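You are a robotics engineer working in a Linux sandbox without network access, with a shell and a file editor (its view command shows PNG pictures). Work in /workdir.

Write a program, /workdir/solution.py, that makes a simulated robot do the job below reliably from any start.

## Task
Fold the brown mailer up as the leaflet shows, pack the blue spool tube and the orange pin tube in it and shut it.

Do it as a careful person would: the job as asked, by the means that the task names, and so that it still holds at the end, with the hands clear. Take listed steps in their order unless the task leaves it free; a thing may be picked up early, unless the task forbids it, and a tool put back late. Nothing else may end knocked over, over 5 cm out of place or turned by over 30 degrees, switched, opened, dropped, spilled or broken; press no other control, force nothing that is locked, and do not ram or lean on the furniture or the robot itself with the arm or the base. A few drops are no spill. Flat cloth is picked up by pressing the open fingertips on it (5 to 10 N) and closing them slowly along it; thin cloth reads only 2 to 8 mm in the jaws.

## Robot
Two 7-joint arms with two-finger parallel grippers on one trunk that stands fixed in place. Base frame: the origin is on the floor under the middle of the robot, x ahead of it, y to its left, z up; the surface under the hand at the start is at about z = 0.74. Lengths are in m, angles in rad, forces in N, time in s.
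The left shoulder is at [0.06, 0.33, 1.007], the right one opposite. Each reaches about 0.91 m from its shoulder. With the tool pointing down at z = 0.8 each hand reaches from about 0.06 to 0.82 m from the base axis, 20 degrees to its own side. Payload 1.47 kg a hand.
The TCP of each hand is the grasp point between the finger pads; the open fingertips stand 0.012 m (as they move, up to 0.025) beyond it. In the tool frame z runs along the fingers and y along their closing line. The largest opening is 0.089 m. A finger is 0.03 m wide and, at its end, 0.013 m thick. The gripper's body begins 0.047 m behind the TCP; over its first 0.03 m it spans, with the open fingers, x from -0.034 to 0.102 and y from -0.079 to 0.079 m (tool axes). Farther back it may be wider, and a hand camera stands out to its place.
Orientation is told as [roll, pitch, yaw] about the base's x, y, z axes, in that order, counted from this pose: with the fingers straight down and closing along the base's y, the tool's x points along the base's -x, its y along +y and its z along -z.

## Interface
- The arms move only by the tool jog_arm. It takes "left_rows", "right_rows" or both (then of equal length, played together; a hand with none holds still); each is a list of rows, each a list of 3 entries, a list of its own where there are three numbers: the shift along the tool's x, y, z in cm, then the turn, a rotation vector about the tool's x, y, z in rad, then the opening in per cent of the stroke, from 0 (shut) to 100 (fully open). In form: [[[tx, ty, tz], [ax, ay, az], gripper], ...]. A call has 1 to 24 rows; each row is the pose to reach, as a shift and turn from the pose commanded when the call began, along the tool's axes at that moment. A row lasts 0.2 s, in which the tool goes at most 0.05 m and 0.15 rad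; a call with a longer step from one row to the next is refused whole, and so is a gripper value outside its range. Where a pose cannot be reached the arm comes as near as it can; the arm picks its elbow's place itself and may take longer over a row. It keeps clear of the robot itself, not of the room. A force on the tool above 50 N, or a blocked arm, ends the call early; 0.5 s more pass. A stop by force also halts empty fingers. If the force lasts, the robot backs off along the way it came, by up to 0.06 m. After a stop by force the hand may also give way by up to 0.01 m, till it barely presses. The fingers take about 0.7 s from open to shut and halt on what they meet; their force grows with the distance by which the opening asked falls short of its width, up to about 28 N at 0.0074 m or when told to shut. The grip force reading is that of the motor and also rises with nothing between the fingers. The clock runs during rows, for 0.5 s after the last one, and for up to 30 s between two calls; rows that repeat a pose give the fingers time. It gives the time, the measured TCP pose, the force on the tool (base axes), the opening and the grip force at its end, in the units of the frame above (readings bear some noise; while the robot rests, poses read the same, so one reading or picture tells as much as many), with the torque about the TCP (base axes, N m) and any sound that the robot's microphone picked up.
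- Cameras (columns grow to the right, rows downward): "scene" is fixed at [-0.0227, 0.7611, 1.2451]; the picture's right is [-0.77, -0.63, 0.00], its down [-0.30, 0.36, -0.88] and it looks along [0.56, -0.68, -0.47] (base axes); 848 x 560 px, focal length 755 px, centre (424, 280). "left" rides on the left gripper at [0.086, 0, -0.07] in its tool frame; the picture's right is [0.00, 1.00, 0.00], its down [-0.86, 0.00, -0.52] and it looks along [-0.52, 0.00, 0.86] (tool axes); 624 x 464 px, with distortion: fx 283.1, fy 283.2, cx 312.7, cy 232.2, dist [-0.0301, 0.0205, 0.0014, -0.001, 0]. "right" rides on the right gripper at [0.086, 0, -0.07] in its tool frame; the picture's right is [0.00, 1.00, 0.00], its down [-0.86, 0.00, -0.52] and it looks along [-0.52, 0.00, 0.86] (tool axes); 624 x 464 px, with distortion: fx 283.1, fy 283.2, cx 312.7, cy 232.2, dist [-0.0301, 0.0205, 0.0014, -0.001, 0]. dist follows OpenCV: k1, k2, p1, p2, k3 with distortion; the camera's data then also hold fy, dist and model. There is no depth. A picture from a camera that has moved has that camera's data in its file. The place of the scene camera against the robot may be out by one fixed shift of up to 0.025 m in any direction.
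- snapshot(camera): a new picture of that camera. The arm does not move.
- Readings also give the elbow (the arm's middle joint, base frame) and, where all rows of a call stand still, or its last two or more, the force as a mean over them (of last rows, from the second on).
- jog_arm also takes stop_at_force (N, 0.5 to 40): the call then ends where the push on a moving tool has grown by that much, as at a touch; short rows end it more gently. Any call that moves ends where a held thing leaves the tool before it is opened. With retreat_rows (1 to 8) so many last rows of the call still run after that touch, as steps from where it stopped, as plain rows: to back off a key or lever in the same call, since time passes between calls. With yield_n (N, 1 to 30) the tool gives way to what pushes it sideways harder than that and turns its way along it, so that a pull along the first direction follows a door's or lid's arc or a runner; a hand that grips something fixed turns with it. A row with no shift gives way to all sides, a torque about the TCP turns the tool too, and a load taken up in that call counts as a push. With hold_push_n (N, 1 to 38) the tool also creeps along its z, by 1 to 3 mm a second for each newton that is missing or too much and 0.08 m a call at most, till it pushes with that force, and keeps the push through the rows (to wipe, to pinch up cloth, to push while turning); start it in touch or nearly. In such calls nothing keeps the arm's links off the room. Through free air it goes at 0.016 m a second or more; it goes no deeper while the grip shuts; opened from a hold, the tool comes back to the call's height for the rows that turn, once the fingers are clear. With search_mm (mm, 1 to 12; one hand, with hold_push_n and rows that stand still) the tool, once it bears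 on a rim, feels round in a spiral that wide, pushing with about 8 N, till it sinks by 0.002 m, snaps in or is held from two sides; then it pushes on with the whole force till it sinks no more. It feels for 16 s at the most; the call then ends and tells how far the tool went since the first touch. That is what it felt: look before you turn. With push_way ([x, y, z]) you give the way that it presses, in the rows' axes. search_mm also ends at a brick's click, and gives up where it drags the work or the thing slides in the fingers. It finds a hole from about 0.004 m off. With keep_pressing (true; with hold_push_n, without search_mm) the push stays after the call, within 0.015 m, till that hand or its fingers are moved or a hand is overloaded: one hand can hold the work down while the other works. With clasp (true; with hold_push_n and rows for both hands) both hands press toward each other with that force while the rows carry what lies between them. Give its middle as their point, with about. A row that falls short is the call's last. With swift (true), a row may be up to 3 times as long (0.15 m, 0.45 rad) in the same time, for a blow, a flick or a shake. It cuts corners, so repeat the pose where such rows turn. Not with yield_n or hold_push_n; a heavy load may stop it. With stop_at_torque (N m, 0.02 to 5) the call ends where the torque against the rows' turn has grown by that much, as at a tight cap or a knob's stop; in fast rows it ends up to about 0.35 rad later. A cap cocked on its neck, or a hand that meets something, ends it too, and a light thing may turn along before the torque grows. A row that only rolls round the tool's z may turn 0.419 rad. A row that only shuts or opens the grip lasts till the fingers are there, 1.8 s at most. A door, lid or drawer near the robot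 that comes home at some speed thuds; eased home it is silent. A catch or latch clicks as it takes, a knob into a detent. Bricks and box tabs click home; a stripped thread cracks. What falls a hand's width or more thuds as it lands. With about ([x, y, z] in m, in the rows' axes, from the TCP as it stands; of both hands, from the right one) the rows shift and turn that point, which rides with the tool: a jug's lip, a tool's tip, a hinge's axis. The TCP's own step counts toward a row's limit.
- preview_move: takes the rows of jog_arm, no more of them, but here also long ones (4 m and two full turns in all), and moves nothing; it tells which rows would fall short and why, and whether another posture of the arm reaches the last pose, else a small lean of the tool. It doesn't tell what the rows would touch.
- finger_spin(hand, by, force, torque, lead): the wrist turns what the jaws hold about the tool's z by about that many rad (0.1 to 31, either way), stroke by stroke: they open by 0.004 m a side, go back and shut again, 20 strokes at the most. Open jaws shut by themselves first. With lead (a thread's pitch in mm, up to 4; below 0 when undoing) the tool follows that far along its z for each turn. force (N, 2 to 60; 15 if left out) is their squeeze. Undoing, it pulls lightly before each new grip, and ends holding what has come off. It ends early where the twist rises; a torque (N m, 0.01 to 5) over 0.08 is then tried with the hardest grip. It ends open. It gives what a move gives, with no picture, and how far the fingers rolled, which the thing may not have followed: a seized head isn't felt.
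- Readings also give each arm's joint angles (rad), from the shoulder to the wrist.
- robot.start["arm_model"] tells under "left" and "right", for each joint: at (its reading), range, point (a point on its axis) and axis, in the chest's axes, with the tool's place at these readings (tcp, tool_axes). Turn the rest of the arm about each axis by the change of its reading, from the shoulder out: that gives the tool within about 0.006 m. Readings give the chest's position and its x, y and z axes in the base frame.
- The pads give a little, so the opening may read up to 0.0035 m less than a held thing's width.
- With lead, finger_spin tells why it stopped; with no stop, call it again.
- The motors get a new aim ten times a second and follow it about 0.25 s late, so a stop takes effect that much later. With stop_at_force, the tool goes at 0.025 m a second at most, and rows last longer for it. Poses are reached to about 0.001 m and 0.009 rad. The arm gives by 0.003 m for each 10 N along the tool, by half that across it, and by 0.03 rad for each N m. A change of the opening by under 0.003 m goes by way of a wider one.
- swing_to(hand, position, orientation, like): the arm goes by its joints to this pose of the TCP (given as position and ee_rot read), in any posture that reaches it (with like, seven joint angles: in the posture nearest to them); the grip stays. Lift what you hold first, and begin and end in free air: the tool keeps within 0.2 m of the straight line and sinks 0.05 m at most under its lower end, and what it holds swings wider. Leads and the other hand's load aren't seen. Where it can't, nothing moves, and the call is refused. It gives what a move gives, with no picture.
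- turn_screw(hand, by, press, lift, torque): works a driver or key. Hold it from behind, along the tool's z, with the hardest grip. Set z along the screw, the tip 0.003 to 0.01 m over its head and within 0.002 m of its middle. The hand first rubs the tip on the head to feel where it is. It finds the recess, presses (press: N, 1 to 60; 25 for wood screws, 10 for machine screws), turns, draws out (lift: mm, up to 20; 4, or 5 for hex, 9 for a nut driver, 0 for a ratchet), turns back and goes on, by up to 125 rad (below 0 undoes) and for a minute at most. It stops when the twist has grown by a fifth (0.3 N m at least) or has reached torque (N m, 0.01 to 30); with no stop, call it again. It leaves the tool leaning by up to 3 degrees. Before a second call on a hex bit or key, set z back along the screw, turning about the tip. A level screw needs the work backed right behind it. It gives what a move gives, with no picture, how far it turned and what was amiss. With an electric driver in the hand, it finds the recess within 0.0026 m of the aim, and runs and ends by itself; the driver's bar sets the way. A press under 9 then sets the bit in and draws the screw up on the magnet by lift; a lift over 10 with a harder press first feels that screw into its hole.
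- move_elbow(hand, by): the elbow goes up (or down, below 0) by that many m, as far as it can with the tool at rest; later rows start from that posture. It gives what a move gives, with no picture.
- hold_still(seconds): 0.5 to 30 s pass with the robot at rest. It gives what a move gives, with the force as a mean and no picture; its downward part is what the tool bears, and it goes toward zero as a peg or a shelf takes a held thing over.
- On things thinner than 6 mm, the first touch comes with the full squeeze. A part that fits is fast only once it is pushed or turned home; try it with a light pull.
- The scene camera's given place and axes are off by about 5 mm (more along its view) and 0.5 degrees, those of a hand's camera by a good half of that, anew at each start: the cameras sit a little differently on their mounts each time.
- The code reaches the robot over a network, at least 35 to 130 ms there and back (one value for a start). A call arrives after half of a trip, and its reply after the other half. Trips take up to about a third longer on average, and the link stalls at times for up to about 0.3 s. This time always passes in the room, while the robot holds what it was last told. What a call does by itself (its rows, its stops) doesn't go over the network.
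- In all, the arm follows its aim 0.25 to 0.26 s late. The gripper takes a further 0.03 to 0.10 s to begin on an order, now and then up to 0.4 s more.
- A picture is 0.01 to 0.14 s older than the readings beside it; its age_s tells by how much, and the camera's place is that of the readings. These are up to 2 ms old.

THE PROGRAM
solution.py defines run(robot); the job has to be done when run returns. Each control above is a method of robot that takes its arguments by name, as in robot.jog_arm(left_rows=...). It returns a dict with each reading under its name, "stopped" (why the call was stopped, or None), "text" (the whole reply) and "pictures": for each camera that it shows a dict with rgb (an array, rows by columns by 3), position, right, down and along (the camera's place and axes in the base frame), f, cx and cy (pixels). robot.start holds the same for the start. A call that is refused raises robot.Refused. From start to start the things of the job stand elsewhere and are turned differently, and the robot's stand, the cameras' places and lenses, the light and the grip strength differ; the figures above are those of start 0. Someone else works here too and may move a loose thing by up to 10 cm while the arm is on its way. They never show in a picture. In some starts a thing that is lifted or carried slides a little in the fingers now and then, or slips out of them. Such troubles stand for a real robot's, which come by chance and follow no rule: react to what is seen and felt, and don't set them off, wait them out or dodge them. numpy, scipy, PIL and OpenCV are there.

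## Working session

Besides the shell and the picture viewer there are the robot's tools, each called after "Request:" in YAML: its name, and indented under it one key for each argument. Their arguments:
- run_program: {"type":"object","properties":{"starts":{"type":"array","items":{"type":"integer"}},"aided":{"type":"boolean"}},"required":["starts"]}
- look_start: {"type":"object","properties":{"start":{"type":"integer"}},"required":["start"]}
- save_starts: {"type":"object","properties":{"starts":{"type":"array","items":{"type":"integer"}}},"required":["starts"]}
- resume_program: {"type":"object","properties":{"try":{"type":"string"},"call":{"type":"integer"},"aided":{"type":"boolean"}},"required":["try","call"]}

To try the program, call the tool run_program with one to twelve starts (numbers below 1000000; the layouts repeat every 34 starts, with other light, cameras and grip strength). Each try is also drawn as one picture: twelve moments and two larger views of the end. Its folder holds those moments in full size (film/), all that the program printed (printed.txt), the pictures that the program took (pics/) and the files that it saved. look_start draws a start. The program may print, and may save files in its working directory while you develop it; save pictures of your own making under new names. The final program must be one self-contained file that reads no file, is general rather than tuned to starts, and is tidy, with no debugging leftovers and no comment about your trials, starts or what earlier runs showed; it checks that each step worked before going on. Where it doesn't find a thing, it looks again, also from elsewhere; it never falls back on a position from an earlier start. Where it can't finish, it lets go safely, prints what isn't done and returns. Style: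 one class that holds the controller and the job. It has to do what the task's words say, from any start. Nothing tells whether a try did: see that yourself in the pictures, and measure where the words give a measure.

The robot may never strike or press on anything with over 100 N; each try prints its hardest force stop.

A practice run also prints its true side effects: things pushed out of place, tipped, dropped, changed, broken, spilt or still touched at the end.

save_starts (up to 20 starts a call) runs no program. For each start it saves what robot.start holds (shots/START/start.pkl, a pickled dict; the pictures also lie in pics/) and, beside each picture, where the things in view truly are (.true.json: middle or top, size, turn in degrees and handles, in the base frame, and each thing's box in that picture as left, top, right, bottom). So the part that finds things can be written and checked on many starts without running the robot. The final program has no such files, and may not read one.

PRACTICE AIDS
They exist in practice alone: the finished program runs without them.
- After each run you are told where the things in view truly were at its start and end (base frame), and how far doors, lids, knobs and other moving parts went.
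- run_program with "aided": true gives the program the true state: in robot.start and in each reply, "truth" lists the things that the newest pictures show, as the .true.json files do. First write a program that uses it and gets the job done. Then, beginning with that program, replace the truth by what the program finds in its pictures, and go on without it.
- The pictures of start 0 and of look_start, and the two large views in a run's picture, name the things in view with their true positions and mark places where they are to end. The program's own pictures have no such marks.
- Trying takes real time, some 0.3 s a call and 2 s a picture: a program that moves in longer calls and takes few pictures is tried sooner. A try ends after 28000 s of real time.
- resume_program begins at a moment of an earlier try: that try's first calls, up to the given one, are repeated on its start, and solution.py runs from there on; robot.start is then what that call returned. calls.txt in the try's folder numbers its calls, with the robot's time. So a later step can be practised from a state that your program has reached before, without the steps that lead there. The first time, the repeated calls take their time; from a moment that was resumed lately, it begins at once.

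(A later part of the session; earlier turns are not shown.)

Request:
run_program:
  starts: [318,330,331,333,334,336,337,338,339]
  aided: true

```text
start 318: the program ran to its end; ended at 889 s after 467 calls; force stops 0; side effects: none; picture: runs/084_start318/film.png
truly, at the start (base frame, m): brown mailer middle [0.595, -0.025, 0.741], turned -135.0 degrees; blue spool tube middle [0.417, 0.175, 0.753], turned 112.0 degrees; brown mailer inside top [0.598, -0.028, 0.743], turned -135.0 degrees; orange pin tube middle [0.519, -0.293, 0.753], turned -111.0 degrees; brown mailer right inner wall middle [0.465, -0.154, 0.741], turned to -0.0 degrees (shut 90.0, open 0.0); brown mailer front wall middle [0.538, 0.032, 0.741], turned to 0.0 degrees (shut 90.0, open 0.0); brown mailer right wall top middle [0.488, -0.131, 0.741], turned to -0.0 degrees (shut 90.0, open 0.0); brown mailer left front ear middle [0.615, 0.107, 0.741], turned to -0.0 degrees (shut 90.0, open 0.0); brown mailer right outer wall middle [0.511, -0.108, 0.741], turned to -0.0 degrees (shut 90.0, open 0.0); brown mailer right front ear middle [0.463, -0.044, 0.741], turned to -0.0 degrees (shut 90.0, open 0.0); brown mailer right back ear middle [0.575, -0.157, 0.741], turned to 0.0 degrees (shut 90.0, open 0.0); brown mailer right lid wing middle [0.638, -0.208, 0.741], turned to 0.0 degrees (shut 90.0, open 0.0); brown mailer left outer wall middle [0.679, 0.058, 0.741], turned to -0.0 degrees (shut 90.0, open 0.0); brown mailer left wall top middle [0.702, 0.081, 0.741], turned to -0.0 degrees (shut 90.0, open 0.0); brown mailer left inner wall middle [0.725, 0.104, 0.741], turned to -0.0 degrees (shut 90.0, open 0.0); brown mailer back wall middle [0.652, -0.083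, 0.741], turned to -0.0 degrees (shut 90.0, open 0.0)
truly, at the end (base frame, m): brown mailer middle [0.49, 0.021, 0.741], turned -90.0 degrees; blue spool tube middle [0.506, 0.035, 0.756], turned 92.0 degrees; brown mailer inside top [0.494, 0.021, 0.743], turned -90.0 degrees; orange pin tube middle [0.47, 0.02, 0.756], turned -90.0 degrees; brown mailer tuck flap middle [0.544, 0.021, 0.918], turned to 49.4 degrees (shut 90.0, open 0.0); brown mailer right lid wing middle [0.534, -0.06, 0.852], turned to 79.0 degrees (shut 90.0, open 0.0); brown mailer lid middle [0.555, 0.021, 0.85], turned to -0.9 degrees (shut 90.0, open 0.0); brown mailer front wall middle [0.438, 0.02, 0.771], turned to 89.8 degrees (shut 90.0, open 0.0); brown mailer right front ear middle [0.461, -0.064, 0.77], turned to 91.5 degrees (shut 90.0, open 0.0); brown mailer right inner wall middle [0.491, -0.117, 0.798], turned to 26.2 degrees (shut 90.0, open 0.0); brown mailer left lid wing middle [0.533, 0.1, 0.852], turned to 84.0 degrees (shut 90.0, open 0.0); brown mailer right back ear middle [0.523, -0.066, 0.772], turned to 84.6 degrees (shut 90.0, open 0.0); brown mailer left wall top middle [0.489, 0.106, 0.8], turned to 89.5 degrees (shut 90.0, open 0.0); brown mailer back wall middle [0.545, 0.021, 0.771], turned to 83.4 degrees (shut 90.0, open 0.0); brown mailer right outer wall middle [0.49, -0.095, 0.752], turned to 21.6 degrees (shut 90.0, open 0.0); brown mailer right wall top middle [0.491, -0.123, 0.767], turned to 56.5 degrees (shut 90.0, open 0.0)
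truly, parts that move: brown mailer right inner wall turns from 90 (shut) to 0 (open) degrees: -0 at the start, -0 to 43.8 on the way, 26.2 at the end; brown mailer front wall turns from 90 (shut) to 0 (open) degrees: 0 at the start, -0.1 to 137.7 on the way, 89.8 at the end; brown mailer right wall top turns from 90 (shut) to 0 (open) degrees: -0 at the start, -0.4 to 99.5 on the way, 56.5 at the end; brown mailer left front ear turns from 90 (shut) to 0 (open) degrees: -0 at the start, -5.9 to 156.5 on the way, 89.4 at the end; brown mailer right outer wall turns from 90 (shut) to 0 (open) degrees: -0 at the start, -0.1 to 90.5 on the way, 21.6 at the end; brown mailer right front ear turns from 90 (shut) to 0 (open) degrees: -0 at the start, -5.9 to 160.5 on the way, 91.5 at the end; brown mailer right back ear turns from 90 (shut) to 0 (open) degrees: 0 at the start, -33.7 to 148.5 on the way, 84.6 at the end; brown mailer right lid wing turns from 90 (shut) to 0 (open) degrees: 0 at the start, 0 to 142.7 on the way, 79 at the end
Stopped: the wing panel does not stay folded. Not done: fold the left wing and the flap, shut the lid.

start 330: the program ran to its end; ended at 602 s after 301 calls; force stops 0; side effects: none; picture: runs/084_start330/film.png
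truly, at the start (base frame, m): brown mailer middle [0.544, -0.059, 0.741], turned -97.0 degrees; blue spool tube middle [0.507, 0.253, 0.753], turned 137.0 degrees; brown mailer inside top [0.548, -0.059, 0.743], turned -97.0 degrees; orange pin tube middle [0.635, -0.27, 0.753], turned -138.0 degrees; brown mailer left inner wall middle [0.568, 0.123, 0.741], turned to -0.0 degrees (shut 90.0, open 0.0); brown mailer left wall top middle [0.563, 0.091, 0.741], turned to -0.0 degrees (shut 90.0, open 0.0); brown mailer left outer wall middle [0.559, 0.058, 0.741], turned to -0.0 degrees (shut 90.0, open 0.0); brown mailer left front ear middle [0.479, 0.058, 0.741], turned to -0.0 degrees (shut 90.0, open 0.0); brown mailer left back ear middle [0.637, 0.038, 0.741], turned to 0.0 degrees (shut 90.0, open 0.0); brown mailer right front ear middle [0.452, -0.155, 0.741], turned to -0.0 degrees (shut 90.0, open 0.0); brown mailer right wall top middle [0.525, -0.208, 0.741], turned to -0.0 degrees (shut 90.0, open 0.0); brown mailer right inner wall middle [0.521, -0.24, 0.741], turned to -0.0 degrees (shut 90.0, open 0.0); brown mailer right outer wall middle [0.529, -0.176, 0.741], turned to -0.0 degrees (shut 90.0, open 0.0); brown mailer front wall middle [0.464, -0.049, 0.741], turned to 0.0 degrees (shut 90.0, open 0.0); brown mailer left lid wing middle [0.716, 0.019, 0.741], turned to 0.0 degrees (shut 90.0, open 0.0); brown mailer right back ear middle [0.61, -0.175, 0.741], turned to 0.0 degrees (shut 90.0, open 0.0)
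truly, at the end (base frame, m): brown mailer middle [0.456, 0.035, 0.741], turned -90.0 degrees; blue spool tube middle [0.53, 0.425, 0.753], turned 180.0 degrees; brown mailer inside top [0.46, 0.035, 0.743], turned -90.0 degrees; orange pin tube middle [0.669, -0.271, 0.753], turned -179.0 degrees; brown mailer tuck flap middle [0.507, 0.036, 0.926], turned to 0.2 degrees (shut 90.0, open 0.0); brown mailer left lid wing middle [0.508, 0.134, 0.851], turned to 0.4 degrees (shut 90.0, open 0.0); brown mailer left wall top middle [0.455, 0.121, 0.801], turned to 88.0 degrees (shut 90.0, open 0.0); brown mailer right lid wing middle [0.51, -0.063, 0.851], turned to -1.2 degrees (shut 90.0, open 0.0); brown mailer lid middle [0.509, 0.036, 0.85], turned to 3.2 degrees (shut 90.0, open 0.0); brown mailer right inner wall middle [0.457, -0.068, 0.81], turned to 73.1 degrees (shut 90.0, open 0.0); brown mailer right wall top middle [0.457, -0.091, 0.791], turned to 21.0 degrees (shut 90.0, open 0.0); brown mailer left inner wall middle [0.455, 0.117, 0.772], turned to 91.3 degrees (shut 90.0, open 0.0); brown mailer left outer wall middle [0.455, 0.124, 0.771], turned to 89.5 degrees (shut 90.0, open 0.0); brown mailer front wall middle [0.404, 0.035, 0.771], turned to 89.9 degrees (shut 90.0, open 0.0); brown mailer left back ear middle [0.486, 0.121, 0.77], turned to 89.4 degrees (shut 90.0, open 0.0); brown mailer right outer wall middle [0.457, -0.072, 0.765], turned to 51.5 degrees (shut 90.0, open 0.0)
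truly, parts that move: brown mailer left inner wall turns from 90 (shut) to 0 (open) degrees: -0 at the start, -0 to 107.9 on the way, 91.3 at the end; brown mailer left wall top turns from 90 (shut) to 0 (open) degrees: -0 at the start, -0 to 97.7 on the way, 88 at the end; brown mailer left outer wall turns from 90 (shut) to 0 (open) degrees: -0 at the start, -0.1 to 90.4 on the way, 89.5 at the end; brown mailer left front ear turns from 90 (shut) to 0 (open) degrees: -0 at the start, -4.4 to 163.4 on the way, 89.4 at the end; brown mailer left back ear turns from 90 (shut) to 0 (open) degrees: 0 at the start, -32.8 to 148.6 on the way, 89.4 at the end; brown mailer right front ear turns from 90 (shut) to 0 (open) degrees: -0 at the start, -4.4 to 162.9 on the way, 92.9 at the end; brown mailer right wall top turns from 90 (shut) to 0 (open) degrees: -0 at the start, -9.7 to 99.3 on the way, 21 at the end; brown mailer right inner wall turns from 90 (shut) to 0 (open) degrees: -0 at the start, -0 to 121.2 on the way, 73.1 at the end
Stopped: the right wall does not lock. Not done: lock the right wall, pack the blue spool tube, pack the orange pin tube, fold the right wing, fold the left wing and the flap, shut the lid.

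start 331: the program ran to its end; ended at 587 s after 293 calls; force stops 0; side effects: none; picture: runs/084_start331/film.png
truly, at the start (base frame, m): brown mailer middle [0.514, -0.014, 0.741], turned -81.0 degrees; blue spool tube middle [0.513, 0.349, 0.753], turned -176.0 degrees; brown mailer inside top [0.518, -0.013, 0.743], turned -81.0 degrees; orange pin tube middle [0.488, -0.274, 0.753], turned 28.0 degrees; brown mailer left inner wall middle [0.485, 0.166, 0.741], turned to -0.0 degrees (shut 90.0, open 0.0); brown mailer left wall top middle [0.49, 0.135, 0.741], turned to -0.0 degrees (shut 90.0, open 0.0); brown mailer left outer wall middle [0.495, 0.102, 0.741], turned to -0.0 degrees (shut 90.0, open 0.0); brown mailer left back ear middle [0.576, 0.105, 0.741], turned to 0.0 degrees (shut 90.0, open 0.0); brown mailer right inner wall middle [0.544, -0.195, 0.741], turned to -0.0 degrees (shut 90.0, open 0.0); brown mailer right front ear middle [0.453, -0.133, 0.741], turned to -0.0 degrees (shut 90.0, open 0.0); brown mailer right wall top middle [0.539, -0.163, 0.741], turned to -0.0 degrees (shut 90.0, open 0.0); brown mailer right outer wall middle [0.534, -0.131, 0.741], turned to -0.0 degrees (shut 90.0, open 0.0); brown mailer left front ear middle [0.419, 0.079, 0.741], turned to -0.0 degrees (shut 90.0, open 0.0); brown mailer left lid wing middle [0.657, 0.109, 0.741], turned to 0.0 degrees (shut 90.0, open 0.0); brown mailer right back ear middle [0.61, -0.107, 0.741], turned to 0.0 degrees (shut 90.0, open 0.0); brown mailer back wall middle [0.595, -0.001, 0.741], turned to -0.0 degrees (shut 90.0, open 0.0)
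truly, at the end (base frame, m): brown mailer middle [0.444, 0.039, 0.741], turned -90.0 degrees; blue spool tube middle [0.584, 0.425, 0.753], turned -180.0 degrees; brown mailer inside top [0.448, 0.039, 0.743], turned -90.0 degrees; orange pin tube middle [0.489, -0.345, 0.753], turned 0.0 degrees; brown mailer tuck flap middle [0.493, 0.039, 0.926], turned to 0.2 degrees (shut 90.0, open 0.0); brown mailer left lid wing middle [0.495, 0.137, 0.851], turned to 1.1 degrees (shut 90.0, open 0.0); brown mailer left wall top middle [0.444, 0.124, 0.8], turned to 93.5 degrees (shut 90.0, open 0.0); brown mailer right lid wing middle [0.494, -0.06, 0.851], turned to 0.3 degrees (shut 90.0, open 0.0); brown mailer lid middle [0.495, 0.039, 0.85], turned to 1.0 degrees (shut 90.0, open 0.0); brown mailer right inner wall middle [0.443, -0.074, 0.804], turned to 76.9 degrees (shut 90.0, open 0.0); brown mailer left inner wall middle [0.444, 0.12, 0.771], turned to 85.8 degrees (shut 90.0, open 0.0); brown mailer left outer wall middle [0.444, 0.127, 0.771], turned to 89.5 degrees (shut 90.0, open 0.0); brown mailer right wall top middle [0.443, -0.096, 0.783], turned to 24.2 degrees (shut 90.0, open 0.0); brown mailer front wall middle [0.392, 0.039, 0.771], turned to 89.8 degrees (shut 90.0, open 0.0); brown mailer left back ear middle [0.473, 0.124, 0.77], turned to 89.4 degrees (shut 90.0, open 0.0); brown mailer right outer wall middle [0.443, -0.072, 0.761], turned to 40.7 degrees (shut 90.0, open 0.0)
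truly, parts that move: brown mailer left inner wall turns from 90 (shut) to 0 (open) degrees: -0 at the start, -0 to 108.4 on the way, 85.8 at the end; brown mailer left wall top turns from 90 (shut) to 0 (open) degrees: -0 at the start, -0 to 98.5 on the way, 93.5 at the end; brown mailer left outer wall turns from 90 (shut) to 0 (open) degrees: -0 at the start, -0 to 90.4 on the way, 89.5 at the end; brown mailer left back ear turns from 90 (shut) to 0 (open) degrees: 0 at the start, -36 to 150.5 on the way, 89.4 at the end; brown mailer right inner wall turns from 90 (shut) to 0 (open) degrees: -0 at the start, -0 to 128.9 on the way, 76.9 at the end; brown mailer right front ear turns from 90 (shut) to 0 (open) degrees: -0 at the start, -3 to 157.8 on the way, 89.4 at the end; brown mailer right wall top turns from 90 (shut) to 0 (open) degrees: -0 at the start, -5.7 to 99 on the way, 24.2 at the end; brown mailer right outer wall turns from 90 (shut) to 0 (open) degrees: -0 at the start, -0 to 90.5 on the way, 40.7 at the end
Stopped: the right wall does not lock. Not done: lock the right wall, pack the blue spool tube, pack the orange pin tube, fold the right wing, fold the left wing and the flap, shut the lid.

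start 333: the program ran to its end; ended at 585 s after 301 calls; force stops 0; side effects: none; picture: runs/084_start333/film.png
truly, at the start (base frame, m): brown mailer middle [0.463, -0.039, 0.741], turned -99.0 degrees; blue spool tube middle [0.458, 0.308, 0.753], turned -50.0 degrees; brown mailer inside top [0.467, -0.04, 0.743], turned -99.0 degrees; orange pin tube middle [0.499, -0.284, 0.753], turned 155.0 degrees; brown mailer left inner wall middle [0.491, 0.141, 0.741], turned to -0.0 degrees (shut 90.0, open 0.0); brown mailer left wall top middle [0.486, 0.11, 0.741], turned to -0.0 degrees (shut 90.0, open 0.0); brown mailer left front ear middle [0.401, 0.079, 0.741], turned to -0.0 degrees (shut 90.0, open 0.0); brown mailer right inner wall middle [0.434, -0.22, 0.741], turned to -0.0 degrees (shut 90.0, open 0.0); brown mailer left outer wall middle [0.481, 0.077, 0.741], turned to -0.0 degrees (shut 90.0, open 0.0); brown mailer right back ear middle [0.525, -0.158, 0.741], turned to 0.0 degrees (shut 90.0, open 0.0); brown mailer right lid wing middle [0.606, -0.161, 0.741], turned to 0.0 degrees (shut 90.0, open 0.0); brown mailer right wall top middle [0.439, -0.188, 0.741], turned to -0.0 degrees (shut 90.0, open 0.0); brown mailer right outer wall middle [0.444, -0.156, 0.741], turned to -0.0 degrees (shut 90.0, open 0.0); brown mailer left back ear middle [0.558, 0.055, 0.741], turned to 0.0 degrees (shut 90.0, open 0.0); brown mailer front wall middle [0.383, -0.027, 0.741], turned to 0.0 degrees (shut 90.0, open 0.0); brown mailer lid middle [0.621, -0.064, 0.741], turned to -0.0 degrees (shut 90.0, open 0.0)
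truly, at the end (base frame, m): brown mailer middle [0.442, 0.035, 0.741], turned -90.0 degrees; blue spool tube middle [0.478, 0.426, 0.753], turned 0.0 degrees; brown mailer inside top [0.446, 0.035, 0.743], turned -90.0 degrees; orange pin tube middle [0.5, -0.345, 0.753], turned -176.0 degrees; brown mailer tuck flap middle [0.493, 0.035, 0.926], turned to 0.0 degrees (shut 90.0, open 0.0); brown mailer right lid wing middle [0.493, -0.063, 0.851], turned to -0.0 degrees (shut 90.0, open 0.0); brown mailer left lid wing middle [0.492, 0.134, 0.851], turned to 0.6 degrees (shut 90.0, open 0.0); brown mailer left wall top middle [0.442, 0.12, 0.801], turned to 86.2 degrees (shut 90.0, open 0.0); brown mailer lid middle [0.493, 0.035, 0.85], turned to -1.1 degrees (shut 90.0, open 0.0); brown mailer right inner wall middle [0.442, -0.068, 0.809], turned to 71.6 degrees (shut 90.0, open 0.0); brown mailer right wall top middle [0.442, -0.091, 0.791], turned to 24.7 degrees (shut 90.0, open 0.0); brown mailer left inner wall middle [0.442, 0.116, 0.772], turned to 93.1 degrees (shut 90.0, open 0.0); brown mailer left outer wall middle [0.442, 0.124, 0.771], turned to 89.5 degrees (shut 90.0, open 0.0); brown mailer front wall middle [0.39, 0.035, 0.771], turned to 89.8 degrees (shut 90.0, open 0.0); brown mailer left back ear middle [0.47, 0.12, 0.769], turned to 89.4 degrees (shut 90.0, open 0.0); brown mailer right outer wall middle [0.442, -0.072, 0.765], turned to 51.0 degrees (shut 90.0, open 0.0)
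truly, parts that move: brown mailer left inner wall turns from 90 (shut) to 0 (open) degrees: -0 at the start, -0 to 112 on the way, 93.1 at the end; brown mailer left wall top turns from 90 (shut) to 0 (open) degrees: -0 at the start, -0 to 98.8 on the way, 86.2 at the end; brown mailer left front ear turns from 90 (shut) to 0 (open) degrees: -0 at the start, -4 to 158.7 on the way, 89.4 at the end; brown mailer right inner wall turns from 90 (shut) to 0 (open) degrees: -0 at the start, -0 to 120.3 on the way, 71.6 at the end; brown mailer left outer wall turns from 90 (shut) to 0 (open) degrees: -0 at the start, -0.1 to 90.4 on the way, 89.5 at the end; brown mailer right back ear turns from 90 (shut) to 0 (open) degrees: 0 at the start, -33.6 to 164.6 on the way, 88.3 at the end; brown mailer right lid wing turns from 90 (shut) to 0 (open) degrees: 0 at the start, 0 to 0.5 on the way, -0 at the end; brown mailer right wall top turns from 90 (shut) to 0 (open) degrees: -0 at the start, -5.1 to 99 on the way, 24.7 at the end
Stopped: the right wall does not lock. Not done: lock the right wall, pack the blue spool tube, pack the orange pin tube, fold the right wing, fold the left wing and the flap, shut the lid.

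start 334: the program ran to its end; ended at 584 s after 281 calls; force stops 0; side effects: none; picture: runs/084_start334/film.png
truly, at the start (base frame, m): brown mailer middle [0.528, -0.059, 0.741], turned -67.0 degrees; blue spool tube middle [0.518, 0.22, 0.753], turned 68.0 degrees; brown mailer inside top [0.532, -0.057, 0.743], turned -67.0 degrees; orange pin tube middle [0.419, -0.251, 0.753], turned -115.0 degrees; brown mailer right front ear middle [0.498, -0.189, 0.741], turned to -0.0 degrees (shut 90.0, open 0.0); brown mailer left inner wall middle [0.456, 0.109, 0.741], turned to -0.0 degrees (shut 90.0, open 0.0); brown mailer left wall top middle [0.468, 0.08, 0.741], turned to -0.0 degrees (shut 90.0, open 0.0); brown mailer front wall middle [0.454, -0.091, 0.741], turned to 0.0 degrees (shut 90.0, open 0.0); brown mailer left outer wall middle [0.481, 0.05, 0.741], turned to -0.0 degrees (shut 90.0, open 0.0); brown mailer left front ear middle [0.412, 0.008, 0.741], turned to -0.0 degrees (shut 90.0, open 0.0); brown mailer left back ear middle [0.559, 0.071, 0.741], turned to 0.0 degrees (shut 90.0, open 0.0); brown mailer right outer wall middle [0.575, -0.167, 0.741], turned to -0.0 degrees (shut 90.0, open 0.0); brown mailer right wall top middle [0.588, -0.197, 0.741], turned to -0.0 degrees (shut 90.0, open 0.0); brown mailer right inner wall middle [0.601, -0.227, 0.741], turned to -0.0 degrees (shut 90.0, open 0.0); brown mailer left lid wing middle [0.637, 0.095, 0.741], turned to 0.0 degrees (shut 90.0, open 0.0); brown mailer back wall middle [0.603, -0.027, 0.741], turned to -0.0 degrees (shut 90.0, open 0.0)
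truly, at the end (base frame, m): brown mailer middle [0.445, 0.038, 0.741], turned -90.0 degrees; blue spool tube middle [0.674, 0.22, 0.753], turned -180.0 degrees; brown mailer inside top [0.449, 0.038, 0.743], turned -90.0 degrees; orange pin tube middle [0.478, -0.346, 0.753], turned -180.0 degrees; brown mailer tuck flap middle [0.495, 0.038, 0.926], turned to 0.2 degrees (shut 90.0, open 0.0); brown mailer left lid wing middle [0.496, 0.136, 0.851], turned to 0.7 degrees (shut 90.0, open 0.0); brown mailer left wall top middle [0.446, 0.123, 0.8], turned to 90.7 degrees (shut 90.0, open 0.0); brown mailer right lid wing middle [0.496, -0.061, 0.851], turned to 0.2 degrees (shut 90.0, open 0.0); brown mailer lid middle [0.496, 0.038, 0.85], turned to 0.5 degrees (shut 90.0, open 0.0); brown mailer right inner wall middle [0.445, -0.066, 0.81], turned to 72.2 degrees (shut 90.0, open 0.0); brown mailer right wall top middle [0.445, -0.089, 0.791], turned to 21.3 degrees (shut 90.0, open 0.0); brown mailer left inner wall middle [0.446, 0.119, 0.772], turned to 88.6 degrees (shut 90.0, open 0.0); brown mailer left outer wall middle [0.446, 0.127, 0.771], turned to 89.5 degrees (shut 90.0, open 0.0); brown mailer front wall middle [0.394, 0.038, 0.771], turned to 89.9 degrees (shut 90.0, open 0.0); brown mailer left back ear middle [0.475, 0.123, 0.77], turned to 89.4 degrees (shut 90.0, open 0.0); brown mailer right outer wall middle [0.445, -0.069, 0.765], turned to 50.8 degrees (shut 90.0, open 0.0)
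truly, parts that move: brown mailer right front ear turns from 90 (shut) to 0 (open) degrees: -0 at the start, -5.7 to 159.2 on the way, 88.2 at the end; brown mailer left inner wall turns from 90 (shut) to 0 (open) degrees: -0 at the start, -0 to 109.2 on the way, 88.6 at the end; brown mailer left wall top turns from 90 (shut) to 0 (open) degrees: -0 at the start, -0 to 98.4 on the way, 90.7 at the end; brown mailer front wall turns from 90 (shut) to 0 (open) degrees: 0 at the start, 0 to 137.6 on the way, 89.9 at the end; brown mailer left outer wall turns from 90 (shut) to 0 (open) degrees: -0 at the start, -0.1 to 90.4 on the way, 89.5 at the end; brown mailer left front ear turns from 90 (shut) to 0 (open) degrees: -0 at the start, -5.7 to 158.7 on the way, 89.4 at the end; brown mailer left back ear turns from 90 (shut) to 0 (open) degrees: 0 at the start, -36.2 to 148.5 on the way, 89.4 at the end; brown mailer right outer wall turns from 90 (shut) to 0 (open) degrees: -0 at the start, -0.1 to 90.5 on the way, 50.8 at the end
Stopped: the right wall does not lock. Not done: lock the right wall, pack the blue spool tube, pack the orange pin tube, fold the right wing, fold the left wing and the flap, shut the lid.

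start 336: the program ran to its end; ended at 607 s after 289 calls; force stops 0; side effects: none; picture: runs/084_start336/film.png
truly, at the start (base frame, m): brown mailer middle [0.532, -0.004, 0.741], turned -140.0 degrees; blue spool tube middle [0.527, 0.352, 0.753], turned -156.0 degrees; brown mailer inside top [0.535, -0.007, 0.743], turned -140.0 degrees; orange pin tube middle [0.691, -0.275, 0.753], turned -79.0 degrees; brown mailer front wall middle [0.48, 0.058, 0.741], turned to 0.0 degrees (shut 90.0, open 0.0); brown mailer left front ear middle [0.563, 0.126, 0.741], turned to -0.0 degrees (shut 90.0, open 0.0); brown mailer right front ear middle [0.399, -0.012, 0.741], turned to -0.0 degrees (shut 90.0, open 0.0); brown mailer left outer wall middle [0.623, 0.072, 0.741], turned to -0.0 degrees (shut 90.0, open 0.0); brown mailer left wall top middle [0.648, 0.093, 0.741], turned to -0.0 degrees (shut 90.0, open 0.0); brown mailer left inner wall middle [0.672, 0.114, 0.741], turned to -0.0 degrees (shut 90.0, open 0.0); brown mailer right outer wall middle [0.442, -0.08, 0.741], turned to -0.0 degrees (shut 90.0, open 0.0); brown mailer right wall top middle [0.417, -0.101, 0.741], turned to -0.0 degrees (shut 90.0, open 0.0); brown mailer back wall middle [0.585, -0.066, 0.741], turned to -0.0 degrees (shut 90.0, open 0.0); brown mailer left back ear middle [0.666, 0.004, 0.741], turned to 0.0 degrees (shut 90.0, open 0.0)
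truly, at the end (base frame, m): brown mailer middle [0.458, 0.04, 0.741], turned -89.0 degrees; blue spool tube middle [0.528, 0.425, 0.753], turned 180.0 degrees; brown mailer inside top [0.462, 0.04, 0.743], turned -89.0 degrees; orange pin tube middle [0.691, -0.301, 0.753], turned 180.0 degrees; brown mailer left wall top middle [0.457, 0.125, 0.8], turned to 93.3 degrees (shut 90.0, open 0.0); brown mailer tuck flap middle [0.512, 0.04, 0.926], turned to 0.1 degrees (shut 90.0, open 0.0); brown mailer left lid wing middle [0.51, 0.139, 0.851], turned to 1.1 degrees (shut 90.0, open 0.0); brown mailer right lid wing middle [0.512, -0.058, 0.851], turned to 0.3 degrees (shut 90.0, open 0.0); brown mailer lid middle [0.511, 0.04, 0.85], turned to -0.1 degrees (shut 90.0, open 0.0); brown mailer right inner wall middle [0.459, -0.073, 0.803], turned to 77.5 degrees (shut 90.0, open 0.0); brown mailer left inner wall middle [0.457, 0.121, 0.771], turned to 86.0 degrees (shut 90.0, open 0.0); brown mailer left outer wall middle [0.457, 0.128, 0.771], turned to 89.5 degrees (shut 90.0, open 0.0); brown mailer right wall top middle [0.459, -0.095, 0.783], turned to 25.7 degrees (shut 90.0, open 0.0); brown mailer front wall middle [0.406, 0.039, 0.771], turned to 89.7 degrees (shut 90.0, open 0.0); brown mailer left back ear middle [0.486, 0.125, 0.77], turned to 89.4 degrees (shut 90.0, open 0.0); brown mailer right outer wall middle [0.459, -0.071, 0.761], turned to 40.7 degrees (shut 90.0, open 0.0)
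truly, parts that move: brown mailer front wall turns from 90 (shut) to 0 (open) degrees: 0 at the start, 0 to 137.3 on the way, 89.7 at the end; brown mailer left front ear turns from 90 (shut) to 0 (open) degrees: -0 at the start, -5.2 to 159.5 on the way, 89.4 at the end; brown mailer right front ear turns from 90 (shut) to 0 (open) degrees: -0 at the start, -5.2 to 159.6 on the way, 90.6 at the end; brown mailer left outer wall turns from 90 (shut) to 0 (open) degrees: -0 at the start, -0 to 90.4 on the way, 89.5 at the end; brown mailer left wall top turns from 90 (shut) to 0 (open) degrees: -0 at the start, -0.3 to 97.2 on the way, 93.3 at the end; brown mailer left inner wall turns from 90 (shut) to 0 (open) degrees: -0 at the start, -0 to 109.4 on the way, 86 at the end; brown mailer right outer wall turns from 90 (shut) to 0 (open) degrees: -0 at the start, -0 to 90.5 on the way, 40.7 at the end; brown mailer right wall top turns from 90 (shut) to 0 (open) degrees: -0 at the start, -5.3 to 99 on the way, 25.7 at the end
Stopped: the right wall does not lock. Not done: lock the right wall, pack the blue spool tube, pack the orange pin tube, fold the right wing, fold the left wing and the flap, shut the lid.

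start 337: the program ran to its end; ended at 592 s after 284 calls; force stops 0; side effects: none; picture: runs/084_start337/film.png
truly, at the start (base frame, m): brown mailer middle [0.619, -0.083, 0.741], turned -109.0 degrees; blue spool tube middle [0.697, 0.319, 0.753], turned -22.0 degrees; brown mailer inside top [0.623, -0.084, 0.743], turned -109.0 degrees; orange pin tube middle [0.635, -0.432, 0.753], turned 119.0 degrees; brown mailer right front ear middle [0.509, -0.158, 0.741], turned to -0.0 degrees (shut 90.0, open 0.0); brown mailer right inner wall middle [0.559, -0.256, 0.741], turned to -0.0 degrees (shut 90.0, open 0.0); brown mailer right wall top middle [0.57, -0.225, 0.741], turned to -0.0 degrees (shut 90.0, open 0.0); brown mailer right outer wall middle [0.58, -0.194, 0.741], turned to -0.0 degrees (shut 90.0, open 0.0); brown mailer front wall middle [0.543, -0.056, 0.741], turned to 0.0 degrees (shut 90.0, open 0.0); brown mailer right back ear middle [0.659, -0.21, 0.741], turned to 0.0 degrees (shut 90.0, open 0.0)
truly, at the end (base frame, m): brown mailer middle [0.512, 0.037, 0.741], turned -89.0 degrees; blue spool tube middle [0.697, 0.426, 0.753], turned 0.0 degrees; brown mailer inside top [0.516, 0.037, 0.743], turned -89.0 degrees; orange pin tube middle [0.635, -0.432, 0.753], turned 119.0 degrees; brown mailer tuck flap middle [0.566, 0.038, 0.926], turned to 0.3 degrees (shut 90.0, open 0.0); brown mailer left wall top middle [0.51, 0.122, 0.801], turned to 89.5 degrees (shut 90.0, open 0.0); brown mailer left lid wing middle [0.563, 0.136, 0.851], turned to 1.1 degrees (shut 90.0, open 0.0); brown mailer right lid wing middle [0.567, -0.061, 0.851], turned to 0.3 degrees (shut 90.0, open 0.0); brown mailer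 lid middle [0.565, 0.038, 0.85], turned to 0.1 degrees (shut 90.0, open 0.0); brown mailer right inner wall middle [0.513, -0.066, 0.809], turned to 71.8 degrees (shut 90.0, open 0.0); brown mailer right wall top middle [0.514, -0.09, 0.791], turned to 25.3 degrees (shut 90.0, open 0.0); brown mailer left outer wall middle [0.51, 0.125, 0.771], turned to 89.5 degrees (shut 90.0, open 0.0); brown mailer front wall middle [0.46, 0.036, 0.771], turned to 89.9 degrees (shut 90.0, open 0.0); brown mailer left back ear middle [0.539, 0.122, 0.77], turned to 89.4 degrees (shut 90.0, open 0.0); brown mailer right outer wall middle [0.514, -0.07, 0.765], turned to 51.0 degrees (shut 90.0, open 0.0); brown mailer back wall middle [0.564, 0.038, 0.771], turned to 88.9 degrees (shut 90.0, open 0.0)
truly, parts that move: brown mailer right front ear turns from 90 (shut) to 0 (open) degrees: -0 at the start, -7.3 to 156.9 on the way, 89.9 at the end; brown mailer right inner wall turns from 90 (shut) to 0 (open) degrees: -0 at the start, -0 to 120.5 on the way, 71.8 at the end; brown mailer right wall top turns from 90 (shut) to 0 (open) degrees: -0 at the start, -6.3 to 99 on the way, 25.3 at the end; brown mailer right outer wall turns from 90 (shut) to 0 (open) degrees: -0 at the start, -0 to 90.4 on the way, 51 at the end; brown mailer front wall turns from 90 (shut) to 0 (open) degrees: 0 at the start, 0 to 138.3 on the way, 89.9 at the end; brown mailer right back ear turns from 90 (shut) to 0 (open) degrees: 0 at the start, -33.3 to 160.4 on the way, 91.3 at the end; brown mailer back wall turns from 90 (shut) to 0 (open) degrees: -0 at the start, -0 to 149.7 on the way, 88.9 at the end; brown mailer left front ear turns from 90 (shut) to 0 (open) degrees: -0 at the start, -7.3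 to 157.3 on the way, 89.4 at the end
Stopped: the right wall does not lock. Not done: lock the right wall, pack the blue spool tube, pack the orange pin tube, fold the right wing, fold the left wing and the flap, shut the lid.

start 338: the program ran to its end; ended at 621 s after 325 calls; force stops 0; side effects: none; picture: runs/084_start338/film.png
truly, at the start (base frame, m): brown mailer middle [0.605, 0.007, 0.741], turned -35.0 degrees; blue spool tube middle [0.444, 0.287, 0.753], turned -159.0 degrees; brown mailer inside top [0.608, 0.011, 0.743], turned -35.0 degrees; orange pin tube middle [0.618, -0.157, 0.753], turned -39.0 degrees; brown mailer left inner wall middle [0.455, 0.112, 0.741], turned to 0.0 degrees (shut 90.0, open 0.0); brown mailer left back ear middle [0.562, 0.134, 0.741], turned to 0.0 degrees (shut 90.0, open 0.0); brown mailer left wall top middle [0.481, 0.093, 0.741], turned to 0.0 degrees (shut 90.0, open 0.0); brown mailer front wall middle [0.559, -0.059, 0.741], turned to 0.0 degrees (shut 90.0, open 0.0); brown mailer left lid wing middle [0.616, 0.195, 0.741], turned to 0.0 degrees (shut 90.0, open 0.0); brown mailer right front ear middle [0.648, -0.119, 0.742], turned to -0.0 degrees (shut 90.0, open 0.0); brown mailer left outer wall middle [0.508, 0.075, 0.741], turned to -0.0 degrees (shut 90.0, open 0.0); brown mailer left front ear middle [0.472, 0.003, 0.742], turned to 0.0 degrees (shut 90.0, open 0.0); brown mailer right outer wall middle [0.702, -0.06, 0.741], turned to -0.0 degrees (shut 90.0, open 0.0); brown mailer back wall middle [0.652, 0.074, 0.741], turned to -0.0 degrees (shut 90.0, open 0.0); brown mailer lid middle [0.697, 0.139, 0.741], turned to -0.0 degrees (shut 90.0, open 0.0);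 brown mailer right wall top middle [0.729, -0.079, 0.741], turned to 0.0 degrees (shut 90.0, open 0.0)
truly, at the end (base frame, m): brown mailer middle [0.445, 0.04, 0.741], turned -90.0 degrees; blue spool tube middle [0.479, 0.425, 0.753], turned -180.0 degrees; brown mailer inside top [0.449, 0.04, 0.743], turned -90.0 degrees; orange pin tube middle [0.66, -0.205, 0.753], turned 0.0 degrees; brown mailer tuck flap middle [0.496, 0.04, 0.926], turned to 0.2 degrees (shut 90.0, open 0.0); brown mailer left lid wing middle [0.497, 0.138, 0.851], turned to 0.7 degrees (shut 90.0, open 0.0); brown mailer left wall top middle [0.445, 0.125, 0.8], turned to 93.2 degrees (shut 90.0, open 0.0); brown mailer right lid wing middle [0.498, -0.059, 0.851], turned to -1.1 degrees (shut 90.0, open 0.0); brown mailer lid middle [0.497, 0.04, 0.85], turned to 2.7 degrees (shut 90.0, open 0.0); brown mailer right inner wall middle [0.445, -0.074, 0.804], turned to 76.0 degrees (shut 90.0, open 0.0); brown mailer left inner wall middle [0.445, 0.121, 0.771], turned to 86.1 degrees (shut 90.0, open 0.0); brown mailer left outer wall middle [0.445, 0.128, 0.771], turned to 89.5 degrees (shut 90.0, open 0.0); brown mailer right wall top middle [0.445, -0.095, 0.783], turned to 25.3 degrees (shut 90.0, open 0.0); brown mailer front wall middle [0.393, 0.04, 0.771], turned to 89.7 degrees (shut 90.0, open 0.0); brown mailer left back ear middle [0.475, 0.125, 0.77], turned to 89.4 degrees (shut 90.0, open 0.0); brown mailer right outer wall middle [0.445, -0.071, 0.761], turned to 40.7 degrees (shut 90.0, open 0.0)
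truly, parts that move: brown mailer left inner wall turns from 90 (shut) to 0 (open) degrees: 0 at the start, 0 to 109.8 on the way, 86.1 at the end; brown mailer left back ear turns from 90 (shut) to 0 (open) degrees: 0 at the start, -32.4 to 147.3 on the way, 89.4 at the end; brown mailer left wall top turns from 90 (shut) to 0 (open) degrees: 0 at the start, 0 to 97.8 on the way, 93.2 at the end; brown mailer front wall turns from 90 (shut) to 0 (open) degrees: 0 at the start, -0.1 to 136.3 on the way, 89.7 at the end; brown mailer left lid wing turns from 90 (shut) to 0 (open) degrees: 0 at the start, 0 to 1.6 on the way, 0.7 at the end; brown mailer right front ear turns from 90 (shut) to 0 (open) degrees: -0 at the start, -3.4 to 162.3 on the way, 90.6 at the end; brown mailer left outer wall turns from 90 (shut) to 0 (open) degrees: -0 at the start, -0 to 90.4 on the way, 89.5 at the end; brown mailer left front ear turns from 90 (shut) to 0 (open) degrees: 0 at the start, -3.4 to 160.9 on the way, 89.4 at the end
Stopped: the right wall does not lock. Not done: lock the right wall, pack the blue spool tube, pack the orange pin tube, fold the right wing, fold the left wing and the flap, shut the lid.

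start 339: the program ran to its end; ended at 563 s after 267 calls; force stops 0; side effects: none; picture: runs/084_start339/film.png
truly, at the start (base frame, m): brown mailer middle [0.605, 0.014, 0.741], turned -96.0 degrees; blue spool tube middle [0.789, 0.292, 0.753], turned -19.0 degrees; brown mailer inside top [0.609, 0.014, 0.743], turned -96.0 degrees; orange pin tube middle [0.718, -0.217, 0.753], turned 21.0 degrees; brown mailer right front ear middle [0.515, -0.084, 0.741], turned to -0.0 degrees (shut 90.0, open 0.0); brown mailer right inner wall middle [0.587, -0.167, 0.741], turned to -0.0 degrees (shut 90.0, open 0.0); brown mailer right wall top middle [0.59, -0.136, 0.741], turned to -0.0 degrees (shut 90.0, open 0.0); brown mailer right outer wall middle [0.594, -0.103, 0.741], turned to -0.0 degrees (shut 90.0, open 0.0); brown mailer front wall middle [0.525, 0.023, 0.741], turned to 0.0 degrees (shut 90.0, open 0.0); brown mailer right back ear middle [0.674, -0.101, 0.741], turned to 0.0 degrees (shut 90.0, open 0.0)
truly, at the end (base frame, m): brown mailer middle [0.508, 0.039, 0.741], turned -87.0 degrees; blue spool tube middle [0.72, 0.425, 0.753], turned 0.0 degrees; brown mailer inside top [0.512, 0.039, 0.743], turned -87.0 degrees; orange pin tube middle [0.718, -0.217, 0.753], turned 21.0 degrees; brown mailer tuck flap middle [0.56, 0.042, 0.926], turned to 0.5 degrees (shut 90.0, open 0.0); brown mailer left lid wing middle [0.554, 0.14, 0.851], turned to 1.2 degrees (shut 90.0, open 0.0); brown mailer left wall top middle [0.504, 0.124, 0.801], turned to 88.7 degrees (shut 90.0, open 0.0); brown mailer right lid wing middle [0.564, -0.057, 0.851], turned to 0.3 degrees (shut 90.0, open 0.0); brown mailer lid middle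 [0.559, 0.042, 0.85], turned to -0.7 degrees (shut 90.0, open 0.0); brown mailer right inner wall middle [0.513, -0.074, 0.804], turned to 75.3 degrees (shut 90.0, open 0.0); brown mailer left outer wall middle [0.504, 0.128, 0.771], turned to 89.5 degrees (shut 90.0, open 0.0); brown mailer right wall top middle [0.514, -0.095, 0.783], turned to 24.4 degrees (shut 90.0, open 0.0); brown mailer front wall middle [0.456, 0.037, 0.771], turned to 89.8 degrees (shut 90.0, open 0.0); brown mailer left back ear middle [0.533, 0.126, 0.769], turned to 89.4 degrees (shut 90.0, open 0.0); brown mailer right outer wall middle [0.513, -0.071, 0.761], turned to 40.7 degrees (shut 90.0, open 0.0); brown mailer back wall middle [0.559, 0.042, 0.771], turned to 90.3 degrees (shut 90.0, open 0.0)
truly, parts that move: brown mailer right front ear turns from 90 (shut) to 0 (open) degrees: -0 at the start, -2.3 to 160 on the way, 90.5 at the end; brown mailer right inner wall turns from 90 (shut) to 0 (open) degrees: -0 at the start, -0 to 132.4 on the way, 75.3 at the end; brown mailer right wall top turns from 90 (shut) to 0 (open) degrees: -0 at the start, -6.7 to 99.1 on the way, 24.4 at the end; brown mailer right outer wall turns from 90 (shut) to 0 (open) degrees: -0 at the start, -0.1 to 90.5 on the way, 40.7 at the end; brown mailer front wall turns from 90 (shut) to 0 (open) degrees: 0 at the start, -0.2 to 135.6 on the way, 89.8 at the end; brown mailer right back ear turns from 90 (shut) to 0 (open) degrees: 0 at the start, -32.5 to 159.7 on the way, 91.2 at the end; brown mailer back wall turns from 90 (shut) to 0 (open) degrees: -0 at the start, -0 to 149.5 on the way, 90.3 at the end; brown mailer right lid wing turns from 90 (shut) to 0 (open) degrees: 0 at the start,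 0 to 0.5 on the way, 0.3 at the end
Stopped: the right wall does not lock. Not done: lock the right wall, pack the blue spool tube, pack the orange pin tube, fold the right wing, fold the left wing and the flap, shut the lid.
```

```bash
cd /workdir; for s in 318 330 331 339; do echo == $s; sed -n '/> roll_side l/,/== 4/p;/> roll_side r/,/== 5/p' runs/084_start$s/log.txt | cut -c1-170; done; sed -n '/def look/,/def survey/p' src/d_vis* src/e_lay* | head -90
```

```text
== 318
> roll_side l 381
  SETBACK injected
  track 406 (-40.4 445.8 0.1) err(-0.4 0.8 0.1) sh0.66 bw=85 lid=5 lbe=87? lo=51? lt=51 li=43 rbe=-15
> roll_side l 406
   427 lock_side:1595 lF(-3 -5 16) g9.5 rF(0 2 6) g3.2  heard: click
  track 436 (-39.9 446.1 -0.1) err(0.1 1.1 -0.1) sh0.60 bw=85 lid=5 lt=105/94 li=81/86 rbe=-16
  track 447 (-39.2 444.5 -0.1) err(-0.2 1.5 -0.1) sh0.98 bw=85? lid=4 lt=94 li=92/86 rbe=-15
== 4 lock the right wall t=447 real=793
> roll_side r 585
  SETBACK injected
  track 603 (-39.5 445.9 -0.3) err(-0.5 0.9 -0.3) sh0.61 bw=84 lo=82/90 lt=96/90 rbe=80? rw=-0/73 ro=92/84 rt=90/67 ri=90/17
  track 608 (-20.9 489.1 -0.2) err(-0.9 0.1 -0.2) sh0.73 bw=83 lo=82/90 lt=96/90 rw=-0/68 ro=91/83 rt=90/67 ri=90/17
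  track 619 (-19.5 489.2 -0.0) err(0.5 1.2 -0.0) sh0.82 bw=83? lt=97/90 rw=0/68 ro=88/83 rt=90/67 ri=90/17
== 5 pack the blue spool tube t=619 real=1129
== 330
> roll_side l 343
  SETBACK injected
  track 367 (-37.8 456.6 0.3) err(-0.8 -2.4 0.3) sh0.69 bw=85 lid=5 lfe=93/89 lbe=85? lo=51? lt=46/53 li=47/40 rbe=-16
> roll_side l 367
   388 lock_side:1595 lF(-3 -2 14) g9.5 rF(-1 0 5) g3.1  heard: click
  track 397 (-37.9 456.2 0.4) err(-0.9 -1.8 -0.6) sh0.64 bw=84 lid=5 lfe=97/89 lbe=85? lt=94/88 rbe=-16
  track 407 (-36.9 455.7 0.5) err(-0.9 -2.3 -0.5) sh0.96 bw=85? lid=4? lt=93/88 li=93 rbe=-15
== 4 lock the right wall t=407 real=763
> roll_side r 510
  SETBACK injected
  track 530 (-36.3 453.5 0.1) err(-1.3 -2.5 0.1) sh0.64 bw=86 lid=4 lo=87 lt=93/88 li=93 rbe=86? ro=49? rt=44/53 ri=29/13
> roll_side r 530
  SETBACK the inner wall sticks
  track 563 (-37.3 452.2 0.1) err(-1.3 -2.8 0.1) sh0.58 bw=86 lid=5 lt=93/88 li=93 rfe=91/88 rbe=86? ro=45? rt=52/19 ri=44/71
> roll_side r 563
   577 squeeze:1587 lF(-1 -0 1) g2.8 rF(1 0 -1) g25.2 stopped in row 5 (right hand): the held thing left the tool; the commanded pose is now the measured one stopped in r
  track 594 (-36.5 453.6 0.2) err(-1.5 -2.4 0.2) sh0.64 bw=86 lid=5 lt=93/88 li=93 rbe=86? ro=46? rt=55/21 ri=43/73
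PRINT Stopped: the right wall does not lock. Not done: lock the right wall, pack the blue spool tube, pack the orange pin tube, fold the right wing, fold the left wing an
== end t=602 real=1179
== 331
> roll_side l 330
  SETBACK injected
  track 356 (-40.1 445.1 0.3) err(0.9 0.1 0.3) sh0.67 bw=86 lbe=86? lo=51? lt=44/54 li=47/38 rbe=-15
> roll_side l 356
   376 lock_side:1595 lF(-4 -4 14) g9.5 rF(1 1 5) g2.8  heard: click
  track 386 (-40.2 445.1 0.3) err(0.8 0.1 0.3) sh0.62 bw=86 lbe=87? lt=98/94 li=89/85 rbe=-15
  track 396 (-38.9 443.3 -0.1) err(0.1 0.3 -0.1) sh0.96 bw=86? lt=94 li=92/85 rbe=-15
== 4 lock the right wall t=396 real=699
> roll_side r 491
  SETBACK injected
  track 510 (-36.3 445.3 -0.5) err(1.7 0.3 -0.5) sh0.68 lt=96 li=94/86 ro=50? rt=44/53 ri=27/14
> roll_side r 510
  SETBACK the inner wall sticks
  track 544 (-36.8 444.3 -0.5) err(1.2 0.3 -0.5) sh0.60 lt=96 li=94/86 ro=46/51 rt=50/20 ri=41/69
> roll_side r 544
   562 squeeze:1587 lF(0 1 1) g2.9 rF(-1 0 -0) g26.3 stopped in row 7 (right hand): the held thing left the tool; the commanded pose is now the measured one stopped in ro
  track 579 (-36.5 444.4 -0.6) err(2.5 0.4 -0.6) sh0.65 lt=96/94 li=94/86 ro=34? rt=65/24 ri=48/77
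PRINT Stopped: the right wall does not lock. Not done: lock the right wall, pack the blue spool tube, pack the orange pin tube, fold the right wing, fold the left wing an
== end t=587 real=1086
== 339
> roll_side l 309
  SETBACK injected
  track 333 (-39.6 508.7 3.0) err(-0.6 0.7 0.0) sh0.69 bw=85 lbe=85? lo=51? lt=44/54 li=51/40 rbe=-15
> roll_side l 333
   354 lock_side:1595 lF(-2 -8 20) g9.5 rF(0 2 2) g2.6  heard: click
  track 363 (-39.3 508.7 3.1) err(-0.3 0.7 0.1) sh0.67 bw=83 lbe=85? lt=97/89 rbe=-14
  track 374 (-38.5 507.4 2.9) err(-0.5 1.4 -0.1) sh0.97 bw=84? rbe=-15
== 4 lock the right wall t=374 real=689
> roll_side r 470
  SETBACK injected
  track 491 (-39.8 509.7 2.5) err(-0.8 0.7 -0.5) sh0.70 lo=87/90 lt=92/89 ro=50 rt=53 ri=40/14
> roll_side r 491
  SETBACK the inner wall sticks
  track 524 (-40.1 509.1 2.6) err(-0.1 1.1 -0.4) sh0.65 lo=87/90 lt=95/89 ro=47/51 rt=52/20 ri=36/69
> roll_side r 524
   538 squeeze:1587 lF(-1 0 1) g3.0 rF(-1 -0 1) g26.1 stopped in row 7 (right hand): the held thing left the tool; the commanded pose is now the measured one stopped in r
  track 555 (-39.1 509.2 2.6) err(-0.1 1.2 -0.4) sh0.70 lo=86/90 lt=95/89 rfe=88/90 ro=34/41 rt=64? ri=47/75
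PRINT Stopped: the right wall does not lock. Not done: lock the right wall, pack the blue spool tube, pack the orange pin tube, fold the right wing, fold the left wing an
== end t=563 real=1091
    def look(self, *hands, guesses=({},), calibrate=False):
        """Find the mailer with these hands' cameras, each from its own side, and from higher up if that fails."""
        for height in (0, 70):
            for hand in hands:
                p = raised(self.outlook, height)
                self.swing(hand, carried(p if hand == "left" else mirrored(p), self.state[:2], self.state[2]))
            views = [self.view(camera) for camera in (*hands, "scene")]
            try:
                self.track(views, guesses, calibrate)
                return views
            except Setback as setback:
                trouble = str(setback)
        raise Unfinished(trouble)

    def tube_in(self, views, tube, perched=False):
        """The place of a tube in the views, or None."""
        blobs = [blob for view in views for blob in tube_blobs(view, tube)
                 if self.sides[0] - 40 < blob.place[0] < self.sides[1] + 40 and self.edge - 60 < blob.place[1] < 1100]
        groups = [[b for b in blobs if np.linalg.norm(b.place - a.place) < 60 + 50 * perched] for a in blobs]
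        if not groups:
            return None
        group = max(groups, key=lambda group: sum(min(blob.size, 1) for blob in group))
        place, misfit = fit_tube(tube, group, panel_frames(self.state), perched)
        return place if misfit < 3 + 2 * perched else None

    # Finding the things and laying them out

    def survey(self):
```

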